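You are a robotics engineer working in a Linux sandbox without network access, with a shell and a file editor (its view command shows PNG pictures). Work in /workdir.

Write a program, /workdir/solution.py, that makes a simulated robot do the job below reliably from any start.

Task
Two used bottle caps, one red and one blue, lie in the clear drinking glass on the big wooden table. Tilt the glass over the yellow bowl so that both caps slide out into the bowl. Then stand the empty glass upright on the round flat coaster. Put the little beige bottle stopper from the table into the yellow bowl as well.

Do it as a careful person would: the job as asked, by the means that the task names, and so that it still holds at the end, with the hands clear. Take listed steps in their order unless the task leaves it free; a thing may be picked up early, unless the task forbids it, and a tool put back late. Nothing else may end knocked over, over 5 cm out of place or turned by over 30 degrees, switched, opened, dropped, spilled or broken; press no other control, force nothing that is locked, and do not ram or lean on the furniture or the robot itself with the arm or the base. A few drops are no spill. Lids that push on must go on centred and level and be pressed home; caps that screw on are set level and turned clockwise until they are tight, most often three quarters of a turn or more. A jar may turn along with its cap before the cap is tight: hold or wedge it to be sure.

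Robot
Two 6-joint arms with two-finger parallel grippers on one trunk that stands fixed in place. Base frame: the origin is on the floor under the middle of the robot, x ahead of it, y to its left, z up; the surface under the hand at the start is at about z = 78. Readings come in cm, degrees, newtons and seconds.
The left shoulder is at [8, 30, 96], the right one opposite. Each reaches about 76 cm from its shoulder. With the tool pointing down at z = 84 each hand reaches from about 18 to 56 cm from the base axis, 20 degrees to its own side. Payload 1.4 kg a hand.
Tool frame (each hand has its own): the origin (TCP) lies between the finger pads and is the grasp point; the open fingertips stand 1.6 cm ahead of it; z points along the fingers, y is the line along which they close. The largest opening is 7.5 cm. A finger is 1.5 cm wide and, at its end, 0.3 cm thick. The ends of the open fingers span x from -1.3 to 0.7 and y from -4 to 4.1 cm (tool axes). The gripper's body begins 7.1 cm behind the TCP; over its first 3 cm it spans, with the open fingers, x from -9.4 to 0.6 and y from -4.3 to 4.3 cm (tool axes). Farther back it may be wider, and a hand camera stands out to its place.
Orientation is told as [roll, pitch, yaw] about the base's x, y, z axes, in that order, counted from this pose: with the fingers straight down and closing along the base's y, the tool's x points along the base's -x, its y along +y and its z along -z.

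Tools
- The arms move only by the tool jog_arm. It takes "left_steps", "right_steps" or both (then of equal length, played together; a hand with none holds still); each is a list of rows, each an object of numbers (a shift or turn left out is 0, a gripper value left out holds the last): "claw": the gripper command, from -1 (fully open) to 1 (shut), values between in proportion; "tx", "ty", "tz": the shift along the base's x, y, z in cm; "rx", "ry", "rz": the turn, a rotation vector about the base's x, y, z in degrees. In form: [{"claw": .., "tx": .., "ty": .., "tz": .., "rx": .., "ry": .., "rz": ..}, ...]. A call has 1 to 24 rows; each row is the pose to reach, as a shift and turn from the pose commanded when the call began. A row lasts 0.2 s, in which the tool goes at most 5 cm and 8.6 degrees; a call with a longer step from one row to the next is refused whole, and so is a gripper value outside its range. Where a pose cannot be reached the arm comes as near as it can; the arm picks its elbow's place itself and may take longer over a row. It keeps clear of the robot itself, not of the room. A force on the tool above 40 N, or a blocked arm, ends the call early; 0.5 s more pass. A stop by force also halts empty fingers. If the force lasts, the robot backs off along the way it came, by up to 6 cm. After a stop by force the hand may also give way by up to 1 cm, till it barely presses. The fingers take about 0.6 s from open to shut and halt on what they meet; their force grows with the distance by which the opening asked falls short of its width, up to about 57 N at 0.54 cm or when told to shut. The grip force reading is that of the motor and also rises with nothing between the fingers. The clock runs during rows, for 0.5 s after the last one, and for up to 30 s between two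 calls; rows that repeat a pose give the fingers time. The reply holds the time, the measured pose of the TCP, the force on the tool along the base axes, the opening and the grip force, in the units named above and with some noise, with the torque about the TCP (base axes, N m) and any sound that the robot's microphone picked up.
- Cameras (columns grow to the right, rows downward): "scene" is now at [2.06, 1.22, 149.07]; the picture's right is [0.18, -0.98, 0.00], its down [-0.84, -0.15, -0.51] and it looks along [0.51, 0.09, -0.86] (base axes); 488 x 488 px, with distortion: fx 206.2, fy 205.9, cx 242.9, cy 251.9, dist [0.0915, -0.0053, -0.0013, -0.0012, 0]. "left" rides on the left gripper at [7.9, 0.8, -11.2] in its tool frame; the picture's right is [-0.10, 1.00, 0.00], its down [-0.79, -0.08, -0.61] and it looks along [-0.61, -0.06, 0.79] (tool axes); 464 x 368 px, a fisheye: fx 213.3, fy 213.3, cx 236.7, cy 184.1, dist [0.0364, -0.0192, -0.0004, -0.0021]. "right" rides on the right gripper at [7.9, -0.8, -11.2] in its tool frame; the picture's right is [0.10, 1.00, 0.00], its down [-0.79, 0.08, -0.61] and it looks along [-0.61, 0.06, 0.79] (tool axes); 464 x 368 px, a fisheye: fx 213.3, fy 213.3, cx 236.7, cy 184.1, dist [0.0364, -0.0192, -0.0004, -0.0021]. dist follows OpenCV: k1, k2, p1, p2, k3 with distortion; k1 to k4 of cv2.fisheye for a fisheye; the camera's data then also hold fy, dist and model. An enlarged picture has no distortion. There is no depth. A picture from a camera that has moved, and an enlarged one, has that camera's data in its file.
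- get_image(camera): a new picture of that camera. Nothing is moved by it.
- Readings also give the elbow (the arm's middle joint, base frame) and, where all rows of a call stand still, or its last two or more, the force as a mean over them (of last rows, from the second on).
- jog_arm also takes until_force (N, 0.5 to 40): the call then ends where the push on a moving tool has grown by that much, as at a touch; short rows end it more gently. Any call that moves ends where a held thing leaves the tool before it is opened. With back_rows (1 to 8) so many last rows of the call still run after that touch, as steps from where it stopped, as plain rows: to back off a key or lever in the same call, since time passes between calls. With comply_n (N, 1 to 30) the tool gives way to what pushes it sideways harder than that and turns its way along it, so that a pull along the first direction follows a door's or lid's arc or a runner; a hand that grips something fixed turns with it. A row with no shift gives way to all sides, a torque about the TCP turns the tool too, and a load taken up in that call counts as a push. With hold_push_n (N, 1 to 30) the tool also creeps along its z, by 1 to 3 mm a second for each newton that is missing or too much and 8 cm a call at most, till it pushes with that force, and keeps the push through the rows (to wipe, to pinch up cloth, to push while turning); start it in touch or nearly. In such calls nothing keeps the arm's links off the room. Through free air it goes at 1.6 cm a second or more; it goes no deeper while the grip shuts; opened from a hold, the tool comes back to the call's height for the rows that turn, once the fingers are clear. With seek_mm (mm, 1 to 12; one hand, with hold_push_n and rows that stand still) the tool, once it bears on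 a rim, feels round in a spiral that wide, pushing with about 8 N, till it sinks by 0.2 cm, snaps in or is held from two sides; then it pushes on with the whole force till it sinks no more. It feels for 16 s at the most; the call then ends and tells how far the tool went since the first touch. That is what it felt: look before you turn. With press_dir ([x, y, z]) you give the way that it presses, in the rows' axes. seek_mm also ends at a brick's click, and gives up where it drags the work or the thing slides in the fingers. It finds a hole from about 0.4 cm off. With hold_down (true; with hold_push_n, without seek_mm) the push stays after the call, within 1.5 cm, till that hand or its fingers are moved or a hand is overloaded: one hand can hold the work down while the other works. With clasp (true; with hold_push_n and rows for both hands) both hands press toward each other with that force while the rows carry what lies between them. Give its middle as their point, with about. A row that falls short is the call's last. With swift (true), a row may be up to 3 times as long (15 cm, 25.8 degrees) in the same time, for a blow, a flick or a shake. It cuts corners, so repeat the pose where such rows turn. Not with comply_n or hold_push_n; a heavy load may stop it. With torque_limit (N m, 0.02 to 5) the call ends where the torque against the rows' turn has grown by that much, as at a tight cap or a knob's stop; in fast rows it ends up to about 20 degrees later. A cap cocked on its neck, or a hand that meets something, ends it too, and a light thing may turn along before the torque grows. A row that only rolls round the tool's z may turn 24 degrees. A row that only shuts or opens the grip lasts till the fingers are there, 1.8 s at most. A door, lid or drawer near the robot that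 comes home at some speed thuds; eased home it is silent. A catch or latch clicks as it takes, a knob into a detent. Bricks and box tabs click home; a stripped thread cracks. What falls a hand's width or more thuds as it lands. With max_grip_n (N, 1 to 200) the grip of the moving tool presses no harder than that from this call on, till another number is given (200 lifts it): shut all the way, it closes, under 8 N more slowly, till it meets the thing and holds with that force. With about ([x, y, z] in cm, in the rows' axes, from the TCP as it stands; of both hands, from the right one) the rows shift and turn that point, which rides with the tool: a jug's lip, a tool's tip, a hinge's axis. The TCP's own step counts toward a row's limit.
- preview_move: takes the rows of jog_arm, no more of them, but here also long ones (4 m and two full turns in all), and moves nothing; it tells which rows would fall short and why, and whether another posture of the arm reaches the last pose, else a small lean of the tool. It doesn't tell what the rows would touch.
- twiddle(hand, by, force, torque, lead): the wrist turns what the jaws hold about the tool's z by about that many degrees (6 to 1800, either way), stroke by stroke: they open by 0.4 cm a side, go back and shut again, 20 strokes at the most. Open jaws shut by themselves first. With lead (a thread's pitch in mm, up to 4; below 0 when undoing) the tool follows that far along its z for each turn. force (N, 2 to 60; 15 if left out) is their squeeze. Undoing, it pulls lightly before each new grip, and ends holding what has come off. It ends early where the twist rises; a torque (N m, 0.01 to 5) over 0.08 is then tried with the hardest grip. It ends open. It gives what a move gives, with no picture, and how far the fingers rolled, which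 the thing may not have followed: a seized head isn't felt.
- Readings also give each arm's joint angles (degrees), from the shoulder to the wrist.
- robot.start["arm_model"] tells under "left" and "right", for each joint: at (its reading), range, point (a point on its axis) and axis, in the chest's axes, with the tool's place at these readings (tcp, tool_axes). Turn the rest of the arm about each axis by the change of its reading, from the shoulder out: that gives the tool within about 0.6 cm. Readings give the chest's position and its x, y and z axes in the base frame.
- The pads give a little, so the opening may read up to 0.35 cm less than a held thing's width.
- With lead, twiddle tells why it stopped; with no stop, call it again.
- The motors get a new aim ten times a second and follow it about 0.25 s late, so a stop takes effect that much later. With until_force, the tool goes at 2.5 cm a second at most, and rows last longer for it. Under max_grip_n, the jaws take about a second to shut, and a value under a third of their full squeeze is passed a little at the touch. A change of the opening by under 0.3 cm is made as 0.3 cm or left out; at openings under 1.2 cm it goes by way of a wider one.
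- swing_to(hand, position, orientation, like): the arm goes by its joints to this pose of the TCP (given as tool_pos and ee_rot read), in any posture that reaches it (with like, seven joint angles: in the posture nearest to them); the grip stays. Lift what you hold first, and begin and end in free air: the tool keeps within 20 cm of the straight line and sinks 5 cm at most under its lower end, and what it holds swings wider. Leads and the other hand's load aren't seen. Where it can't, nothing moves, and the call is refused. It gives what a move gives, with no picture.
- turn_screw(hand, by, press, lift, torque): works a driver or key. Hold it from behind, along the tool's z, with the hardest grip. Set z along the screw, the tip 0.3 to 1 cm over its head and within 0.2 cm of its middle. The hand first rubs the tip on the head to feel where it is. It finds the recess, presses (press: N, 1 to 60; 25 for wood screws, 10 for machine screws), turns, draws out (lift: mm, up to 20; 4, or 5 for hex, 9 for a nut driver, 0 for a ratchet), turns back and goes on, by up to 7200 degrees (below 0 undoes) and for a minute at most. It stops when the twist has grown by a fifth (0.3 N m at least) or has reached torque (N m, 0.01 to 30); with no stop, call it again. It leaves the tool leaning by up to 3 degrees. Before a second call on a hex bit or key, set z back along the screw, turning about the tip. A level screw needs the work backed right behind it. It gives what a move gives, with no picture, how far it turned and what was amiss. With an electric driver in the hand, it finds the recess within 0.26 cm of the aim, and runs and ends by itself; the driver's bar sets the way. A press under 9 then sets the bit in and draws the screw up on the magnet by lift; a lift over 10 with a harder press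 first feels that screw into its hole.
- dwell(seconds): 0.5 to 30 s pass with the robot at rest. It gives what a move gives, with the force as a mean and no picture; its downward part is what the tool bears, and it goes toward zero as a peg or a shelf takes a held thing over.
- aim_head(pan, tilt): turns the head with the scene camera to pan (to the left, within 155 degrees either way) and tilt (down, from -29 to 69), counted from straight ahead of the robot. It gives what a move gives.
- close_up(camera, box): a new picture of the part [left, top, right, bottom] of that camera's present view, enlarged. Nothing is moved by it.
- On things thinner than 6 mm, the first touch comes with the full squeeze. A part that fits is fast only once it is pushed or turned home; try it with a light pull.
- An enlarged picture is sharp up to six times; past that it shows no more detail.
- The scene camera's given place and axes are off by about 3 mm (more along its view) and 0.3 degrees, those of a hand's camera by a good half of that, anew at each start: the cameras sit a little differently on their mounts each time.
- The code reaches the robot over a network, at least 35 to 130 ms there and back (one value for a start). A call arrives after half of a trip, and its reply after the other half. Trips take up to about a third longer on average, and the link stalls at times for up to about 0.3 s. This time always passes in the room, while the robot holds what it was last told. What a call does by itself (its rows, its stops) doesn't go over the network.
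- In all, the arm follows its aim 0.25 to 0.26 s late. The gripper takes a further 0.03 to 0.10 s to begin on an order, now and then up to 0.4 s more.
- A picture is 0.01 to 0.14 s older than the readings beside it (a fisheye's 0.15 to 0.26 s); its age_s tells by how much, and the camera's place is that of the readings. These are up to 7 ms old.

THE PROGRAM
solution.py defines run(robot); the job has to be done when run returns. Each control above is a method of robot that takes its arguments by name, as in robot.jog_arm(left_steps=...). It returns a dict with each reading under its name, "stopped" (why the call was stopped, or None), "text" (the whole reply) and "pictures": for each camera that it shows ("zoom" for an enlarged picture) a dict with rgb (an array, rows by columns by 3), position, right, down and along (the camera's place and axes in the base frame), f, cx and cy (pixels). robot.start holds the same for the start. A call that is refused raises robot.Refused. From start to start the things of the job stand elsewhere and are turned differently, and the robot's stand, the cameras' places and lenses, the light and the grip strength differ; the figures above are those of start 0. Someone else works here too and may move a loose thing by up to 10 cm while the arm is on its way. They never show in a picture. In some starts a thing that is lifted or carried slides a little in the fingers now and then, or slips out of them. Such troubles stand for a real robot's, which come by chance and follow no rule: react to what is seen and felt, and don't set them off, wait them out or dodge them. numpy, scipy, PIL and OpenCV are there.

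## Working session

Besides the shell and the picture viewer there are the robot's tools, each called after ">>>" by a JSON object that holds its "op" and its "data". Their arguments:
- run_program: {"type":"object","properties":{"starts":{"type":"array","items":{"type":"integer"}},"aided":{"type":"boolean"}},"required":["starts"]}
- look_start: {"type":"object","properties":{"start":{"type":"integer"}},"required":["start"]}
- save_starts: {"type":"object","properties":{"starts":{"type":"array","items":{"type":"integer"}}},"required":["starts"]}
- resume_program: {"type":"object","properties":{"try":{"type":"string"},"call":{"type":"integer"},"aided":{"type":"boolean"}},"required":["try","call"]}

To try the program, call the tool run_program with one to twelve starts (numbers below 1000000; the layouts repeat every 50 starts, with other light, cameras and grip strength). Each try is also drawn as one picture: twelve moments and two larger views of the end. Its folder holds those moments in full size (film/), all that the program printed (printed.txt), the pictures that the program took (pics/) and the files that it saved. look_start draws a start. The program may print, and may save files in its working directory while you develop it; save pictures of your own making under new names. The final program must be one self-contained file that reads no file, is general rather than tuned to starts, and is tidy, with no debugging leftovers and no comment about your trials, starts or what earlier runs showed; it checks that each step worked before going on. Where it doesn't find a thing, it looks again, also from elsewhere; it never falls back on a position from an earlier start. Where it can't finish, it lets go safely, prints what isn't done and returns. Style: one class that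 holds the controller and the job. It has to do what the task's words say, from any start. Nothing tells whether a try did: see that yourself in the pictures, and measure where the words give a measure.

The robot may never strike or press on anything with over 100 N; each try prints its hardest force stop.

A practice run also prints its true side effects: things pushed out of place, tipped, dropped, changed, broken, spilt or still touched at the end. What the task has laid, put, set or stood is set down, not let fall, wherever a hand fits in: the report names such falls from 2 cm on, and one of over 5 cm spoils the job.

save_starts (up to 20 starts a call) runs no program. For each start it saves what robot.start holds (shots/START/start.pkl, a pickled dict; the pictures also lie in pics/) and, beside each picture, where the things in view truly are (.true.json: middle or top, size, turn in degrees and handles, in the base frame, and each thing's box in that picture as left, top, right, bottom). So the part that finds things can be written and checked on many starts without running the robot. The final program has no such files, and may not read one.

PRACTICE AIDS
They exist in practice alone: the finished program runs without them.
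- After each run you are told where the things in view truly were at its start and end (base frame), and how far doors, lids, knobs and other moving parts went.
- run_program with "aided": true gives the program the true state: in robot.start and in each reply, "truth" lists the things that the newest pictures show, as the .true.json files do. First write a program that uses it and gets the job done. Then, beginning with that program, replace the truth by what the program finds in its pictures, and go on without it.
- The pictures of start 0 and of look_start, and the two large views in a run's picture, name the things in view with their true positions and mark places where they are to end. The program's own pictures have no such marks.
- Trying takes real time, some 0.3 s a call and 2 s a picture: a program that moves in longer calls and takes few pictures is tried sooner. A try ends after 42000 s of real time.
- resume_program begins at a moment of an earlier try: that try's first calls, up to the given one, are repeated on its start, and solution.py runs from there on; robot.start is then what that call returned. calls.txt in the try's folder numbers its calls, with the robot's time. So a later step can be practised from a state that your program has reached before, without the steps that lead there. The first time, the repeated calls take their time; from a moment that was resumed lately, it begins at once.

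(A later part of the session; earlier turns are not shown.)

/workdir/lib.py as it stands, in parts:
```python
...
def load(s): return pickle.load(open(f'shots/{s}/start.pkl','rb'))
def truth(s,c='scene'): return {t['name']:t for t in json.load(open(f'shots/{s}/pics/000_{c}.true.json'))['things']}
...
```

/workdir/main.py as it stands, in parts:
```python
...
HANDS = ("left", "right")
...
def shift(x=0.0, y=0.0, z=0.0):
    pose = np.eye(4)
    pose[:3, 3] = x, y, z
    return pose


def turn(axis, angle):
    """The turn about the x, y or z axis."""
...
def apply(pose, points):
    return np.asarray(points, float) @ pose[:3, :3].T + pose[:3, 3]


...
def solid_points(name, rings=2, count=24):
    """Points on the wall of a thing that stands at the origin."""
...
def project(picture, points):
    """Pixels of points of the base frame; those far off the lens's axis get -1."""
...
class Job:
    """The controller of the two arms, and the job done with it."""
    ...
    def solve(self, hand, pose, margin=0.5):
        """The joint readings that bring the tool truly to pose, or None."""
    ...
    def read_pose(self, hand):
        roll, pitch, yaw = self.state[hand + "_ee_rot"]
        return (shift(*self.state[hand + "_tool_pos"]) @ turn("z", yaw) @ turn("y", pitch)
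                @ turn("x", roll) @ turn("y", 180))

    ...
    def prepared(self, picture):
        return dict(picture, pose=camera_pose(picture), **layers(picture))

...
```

View /workdir/v/m0.png

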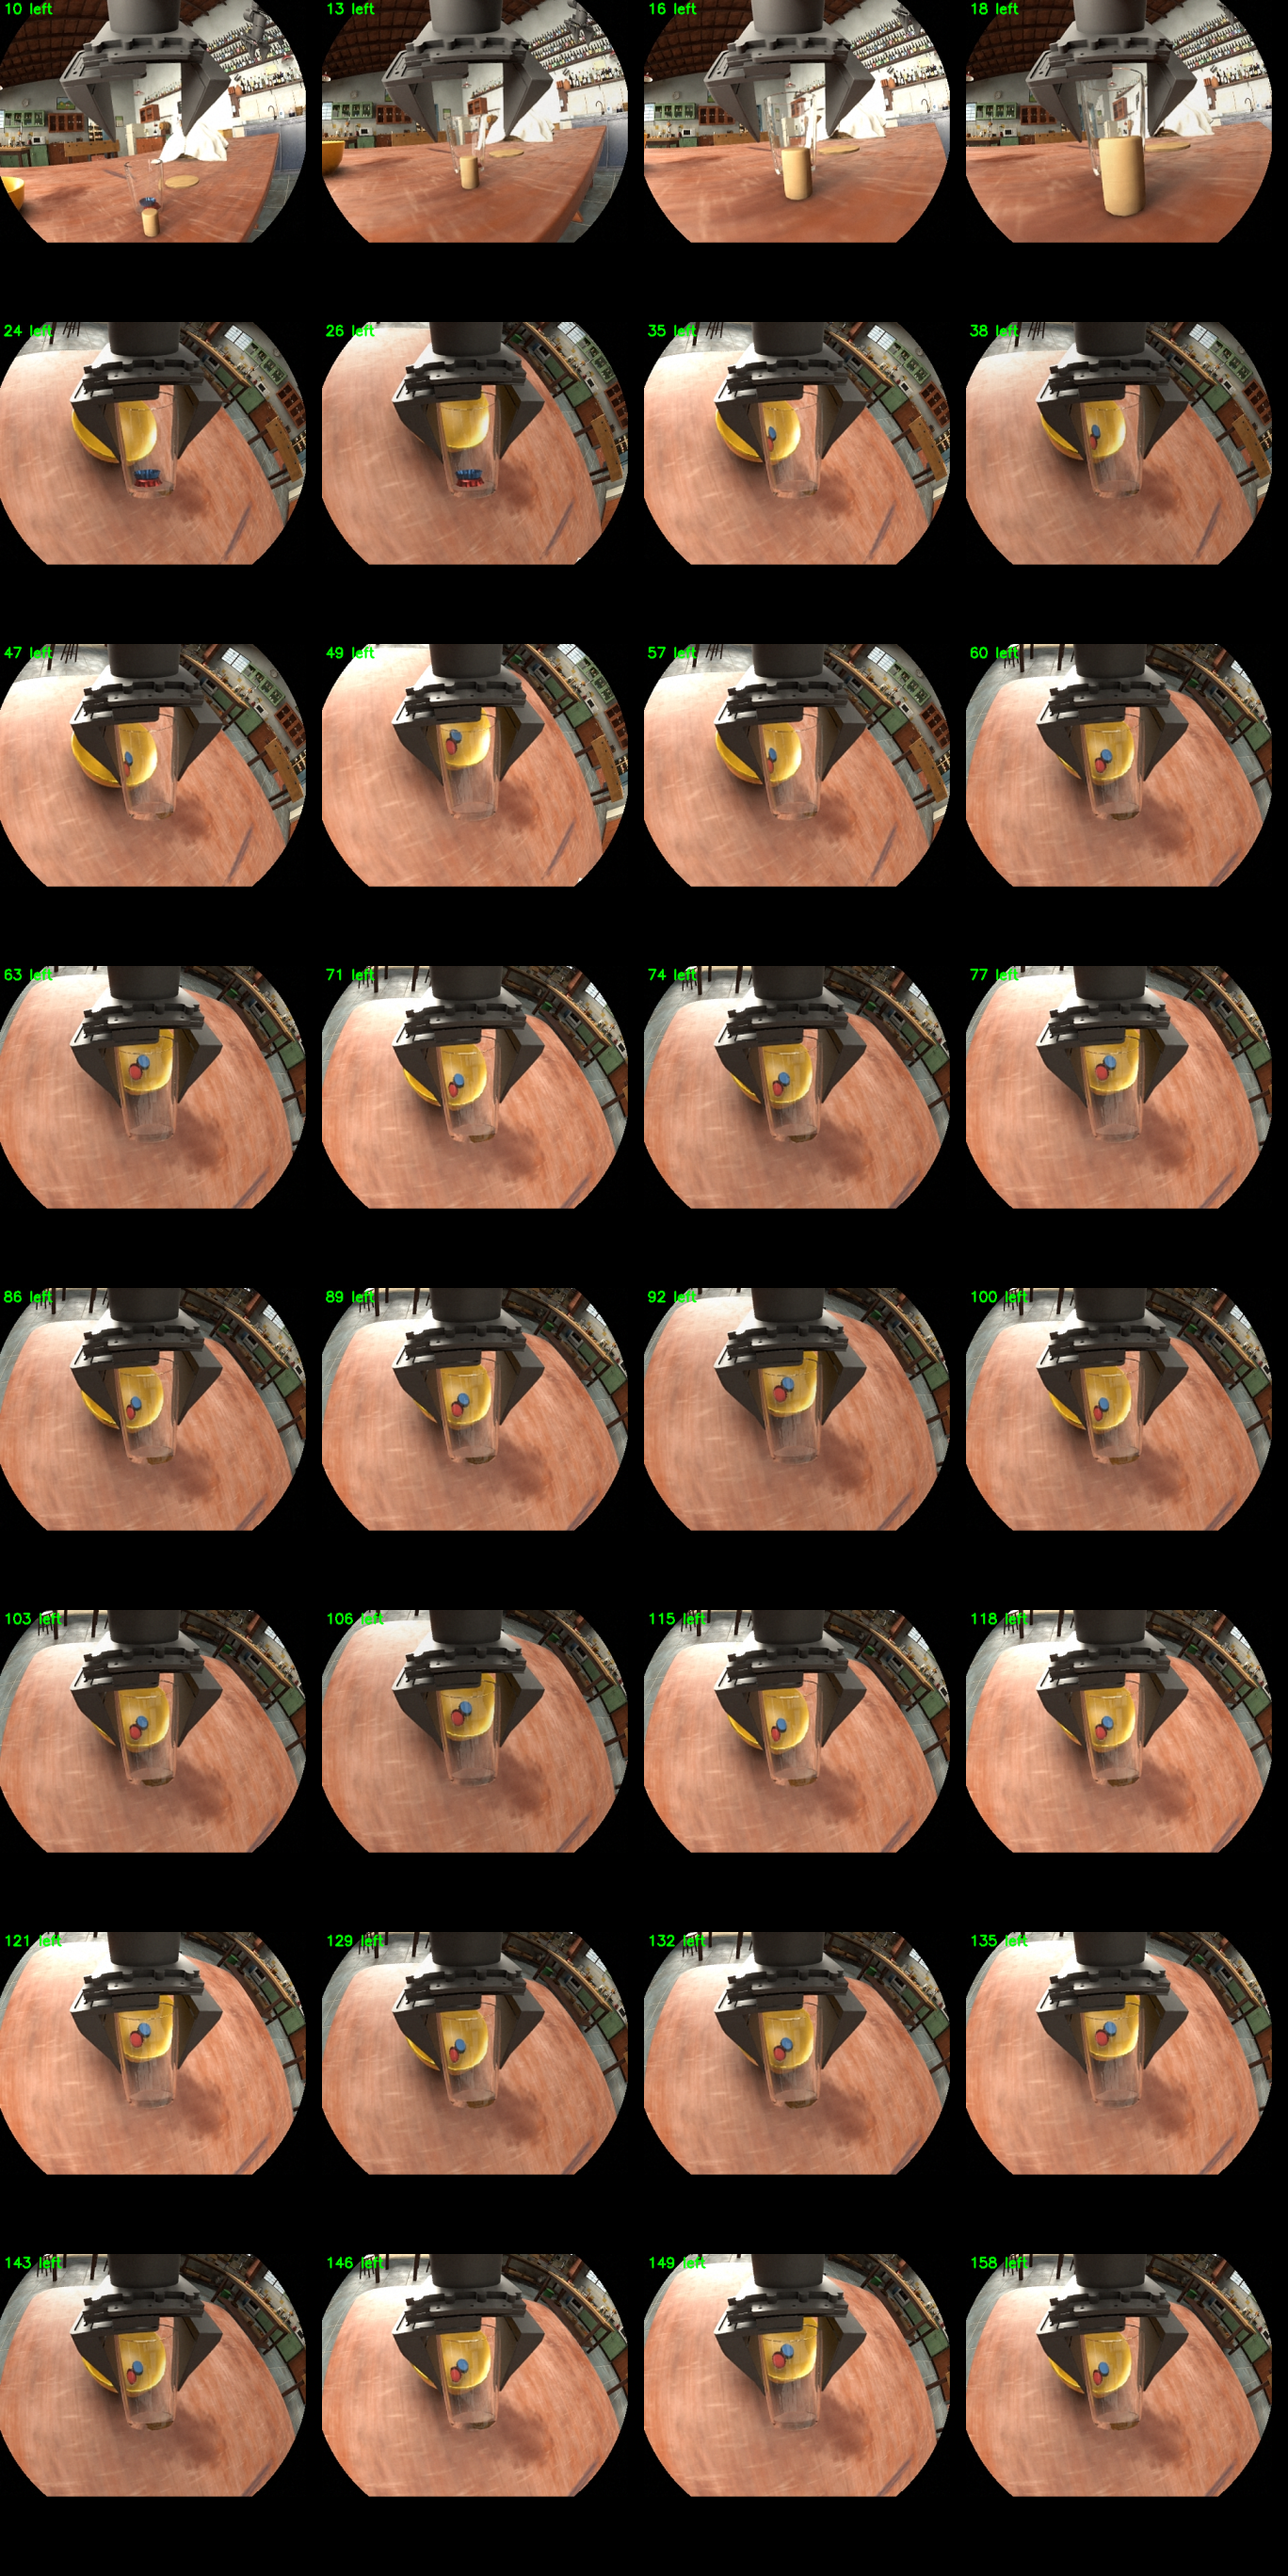

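```bash
cd /workdir && ls -la --time-style=full-iso runs/008_start*/film.png; cat > t9.py <<'E'
import sys,pickle,types
from main import *
np.set_printoptions(linewidth=200,suppress=True,precision=2)
log=pickle.load(open('runs/008_start1/log.pkl','rb'))
print([t for t in log[35][1]['truth'] if 'glass' in t['name'] or 'cap' in t['name']])
last=None
for k,(n,r,st) in enumerate(log):
    for t in r.get('truth',[]):
        if 'bowl' in t['name'] and (t['centre'],t.get('turn'))!=last: last=(t['centre'],t.get('turn')); print(k,n,last)
J=Job(types.SimpleNamespace(start=log[0][1])); a=J.arm['left']; print(a)
for z in (3.5,14):
  for p in (90,78,65,55,45,36,27,15):
    ok=[d for d in np.arange(15,90,1.) if J.solve('left',shift(a['base'][0]+d,a['base'][1],78+z)@turn('y',90+p),3) is not None]
    print(z,p,min(ok),max(ok))
from lib import truth
ds=[]
for s in range(30):
    T={}
    for c in('left','right','scene'): T.update(truth(s,c))
    ds.append([round(np.hypot(T[n]['centre'][0]-8,T[n]['centre'][1]-y)) for n,y in(('enamel bowl',30),('cork',30),('cork coaster',-30))])
print(np.sort(ds,axis=0).T)
E
python t9.py
```

```text
-rw-r--r-- 1 agent agent 1195135 1970-01-01 00:00:00.000000000 +0000 runs/008_start0/film.png
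-rw-r--r-- 1 agent agent 1177481 1970-01-01 00:00:00.000000000 +0000 runs/008_start1/film.png
-rw-r--r-- 1 agent agent 1151330 1970-01-01 00:00:00.000000000 +0000 runs/008_start2/film.png
-rw-r--r-- 1 agent agent 1164572 1970-01-01 00:00:00.000000000 +0000 runs/008_start3/film.png
[{'name': 'ribbed glass', 'centre': [57.9, 21.3, 89.8], 'size': [6.8, 6.8, 9.3], 'yaw': 169.0, 'tilt': 61, 'foot_top_z': [84.3, 95.3]}]
0 start ([59.5, 30.0, 81.1], None)
69 jog_arm ([59.4, 30.0, 81.1], None)
98 jog_arm ([59.3, 30.0, 81.1], None)
127 jog_arm ([59.3, 29.9, 81.1], None)
141 jog_arm ([59.0, 30.1, 81.1], None)
{'side': 1, 'base': array([ 6.  , 30.01, 96.  ]), 'lengths': [np.float64(2.000024999843752), np.float64(26.39911172748053), np.float64(25.223899381340704), np.float64(7.398935320888481)], 'bend': np.float64(13.754431727448647), 'tool': array([ 4.4 ,  0.01, 16.63]), 'range': array([[-148.,  -88.,    2.,  -88.,    2., -118.],
       [ 173.,  118.,  175.,   88.,  178.,  118.]])}
3.5 90 15.0 47.0
3.5 78 15.0 52.0
3.5 65 15.0 58.0
3.5 55 19.0 62.0
3.5 45 24.0 66.0
3.5 36 29.0 69.0
3.5 27 32.0 72.0
3.5 15 42.0 75.0
14 90 15.0 43.0
14 78 15.0 49.0
14 65 15.0 55.0
14 55 15.0 60.0
14 45 15.0 64.0
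14 36 16.0 68.0
14 27 19.0 71.0
14 15 32.0 74.0
[[35 36 37 41 43 45 46 50 50 52 52 52 52 52 52 54 54 54 55 56 56 57 58 59 59 59 60 60 64 65]
 [32 35 35 36 36 37 38 40 41 42 42 42 43 43 43 43 45 45 45 46 47 48 50 50 51 52 52 54 55 56]
 [32 36 36 36 38 39 40 41 41 43 44 44 44 48 49 49 49 50 50 51 51 54 54 55 55 56 59 61 61 63]]
```

```bash
cd /workdir && cat > t10.py <<'E'
import sys,pickle,types
from main import *
from PIL import Image
ims=[]
for run,ks in (('008_start0',[25,39,78]),('008_start1',[24,35]),('008_start2',[24])):
    log=pickle.load(open(f'runs/{run}/log.pkl','rb'))
    print(run,[ (k,r['left_finger_gap'],r['left_finger_force']) for k,(n,r,st) in enumerate(log) if 17<k<27 and 'left_finger_gap' in r])
    for k in ks:
        while log[k][0] not in HANDS: k+=1
        n,r,st=log[k]; J=Job(types.SimpleNamespace(start=log[0][1])); J.state=st
        p=J.prepared(r['pictures'][n]); P=J.read_pose(n)@r['job']['hold'][n]
        im=cv2.resize(p['rgb'],None,fx=2.5,fy=2.5,interpolation=cv2.INTER_CUBIC)
        for u,v in project(p,apply(P,solid_points('glass',2,40))): cv2.circle(im,(int(u*2.5+.75),int(v*2.5+.75)),1,(0,255,0),-1)
        ims.append(im[::-1,::-1][200:800,340:760])
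Image.fromarray(np.vstack([np.hstack(ims[:3]),np.hstack(ims[3:])])).save('v/m0.png')
E
python t10.py
```

```text
008_start0 [(18, 7.49, 0.0), (20, 6.12, 35.4), (21, 6.12, 35.4), (22, 6.12, 34.9), (24, 6.12, 35.2), (26, 6.12, 34.7)]
008_start1 [(19, 5.95, 36.4), (20, 5.95, 36.8), (21, 5.95, 37.1), (23, 5.85, 30.4), (25, 5.85, 31.3)]
008_start2 [(19, 5.99, 38.2), (20, 5.99, 38.5), (21, 5.99, 38.2), (23, 5.99, 38.2), (26, 5.99, 37.6)]
```

View /workdir/v/m0.png

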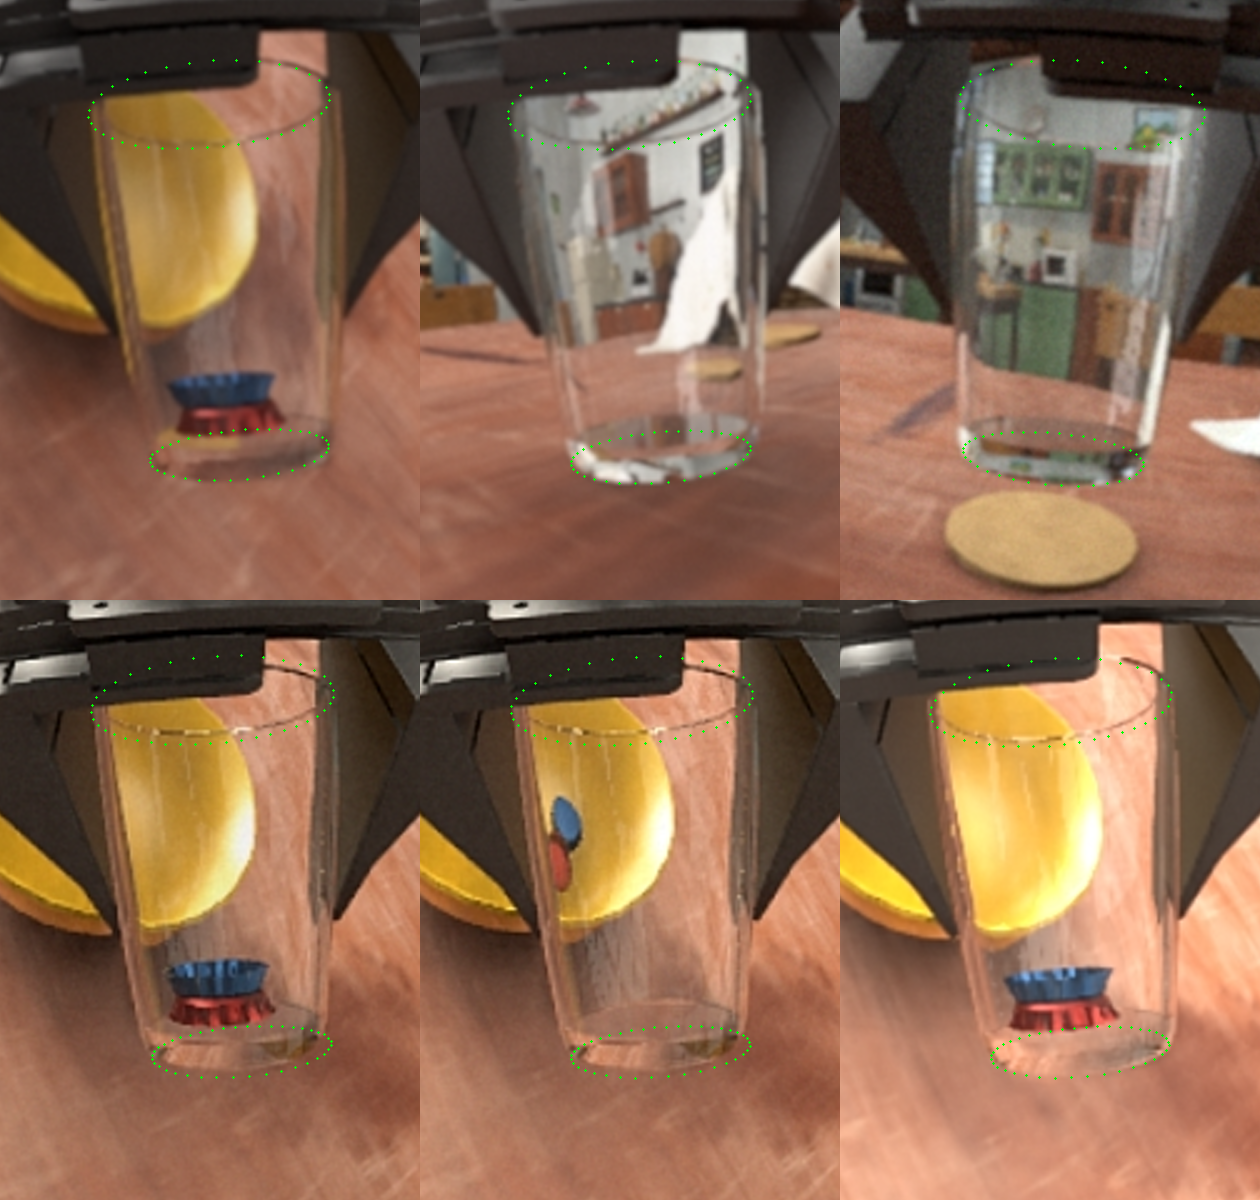

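```bash
cd /workdir && cat > t11.py <<'E'
import sys,pickle,types
from main import *
from PIL import Image
ims=[]
for run,ks in (('008_start0',[100,134,135]),('008_start1',[42]),('008_start3',[11])):
    log=pickle.load(open(f'runs/{run}/log.pkl','rb'))
    for k in ks:
        while log[k][0]!='close_up': k+=1
        n,r,st=log[k]; J=Job(types.SimpleNamespace(start=log[0][1])); print(k,r['args'])
        p=J.prepared(r['pictures']['zoom']); ims.append(p['rgb'])
        if k==134:
            m=np.zeros_like(p['rgb'])
            for c,v in(('wood',(70,50,40)),('tan',(200,200,200)),('yellow',(200,200,0)),('red',(255,0,0)),('blue',(0,80,255))): m[p[c]]=v
            ims.append(m)
Image.fromarray(np.vstack([np.hstack(ims[:3]),np.hstack(ims[3:])])).save('v/m0.png')
E
python t11.py
```

```text
101 {'camera': 'scene', 'box': [80, 189, 224, 333]}
134 {'camera': 'scene', 'box': [80, 189, 224, 333]}
135 {'camera': 'scene', 'box': [177, 195, 307, 325]}
42 {'camera': 'scene', 'box': [79, 189, 223, 333]}
11 {'camera': 'scene', 'box': [207, 209, 278, 280]}
```

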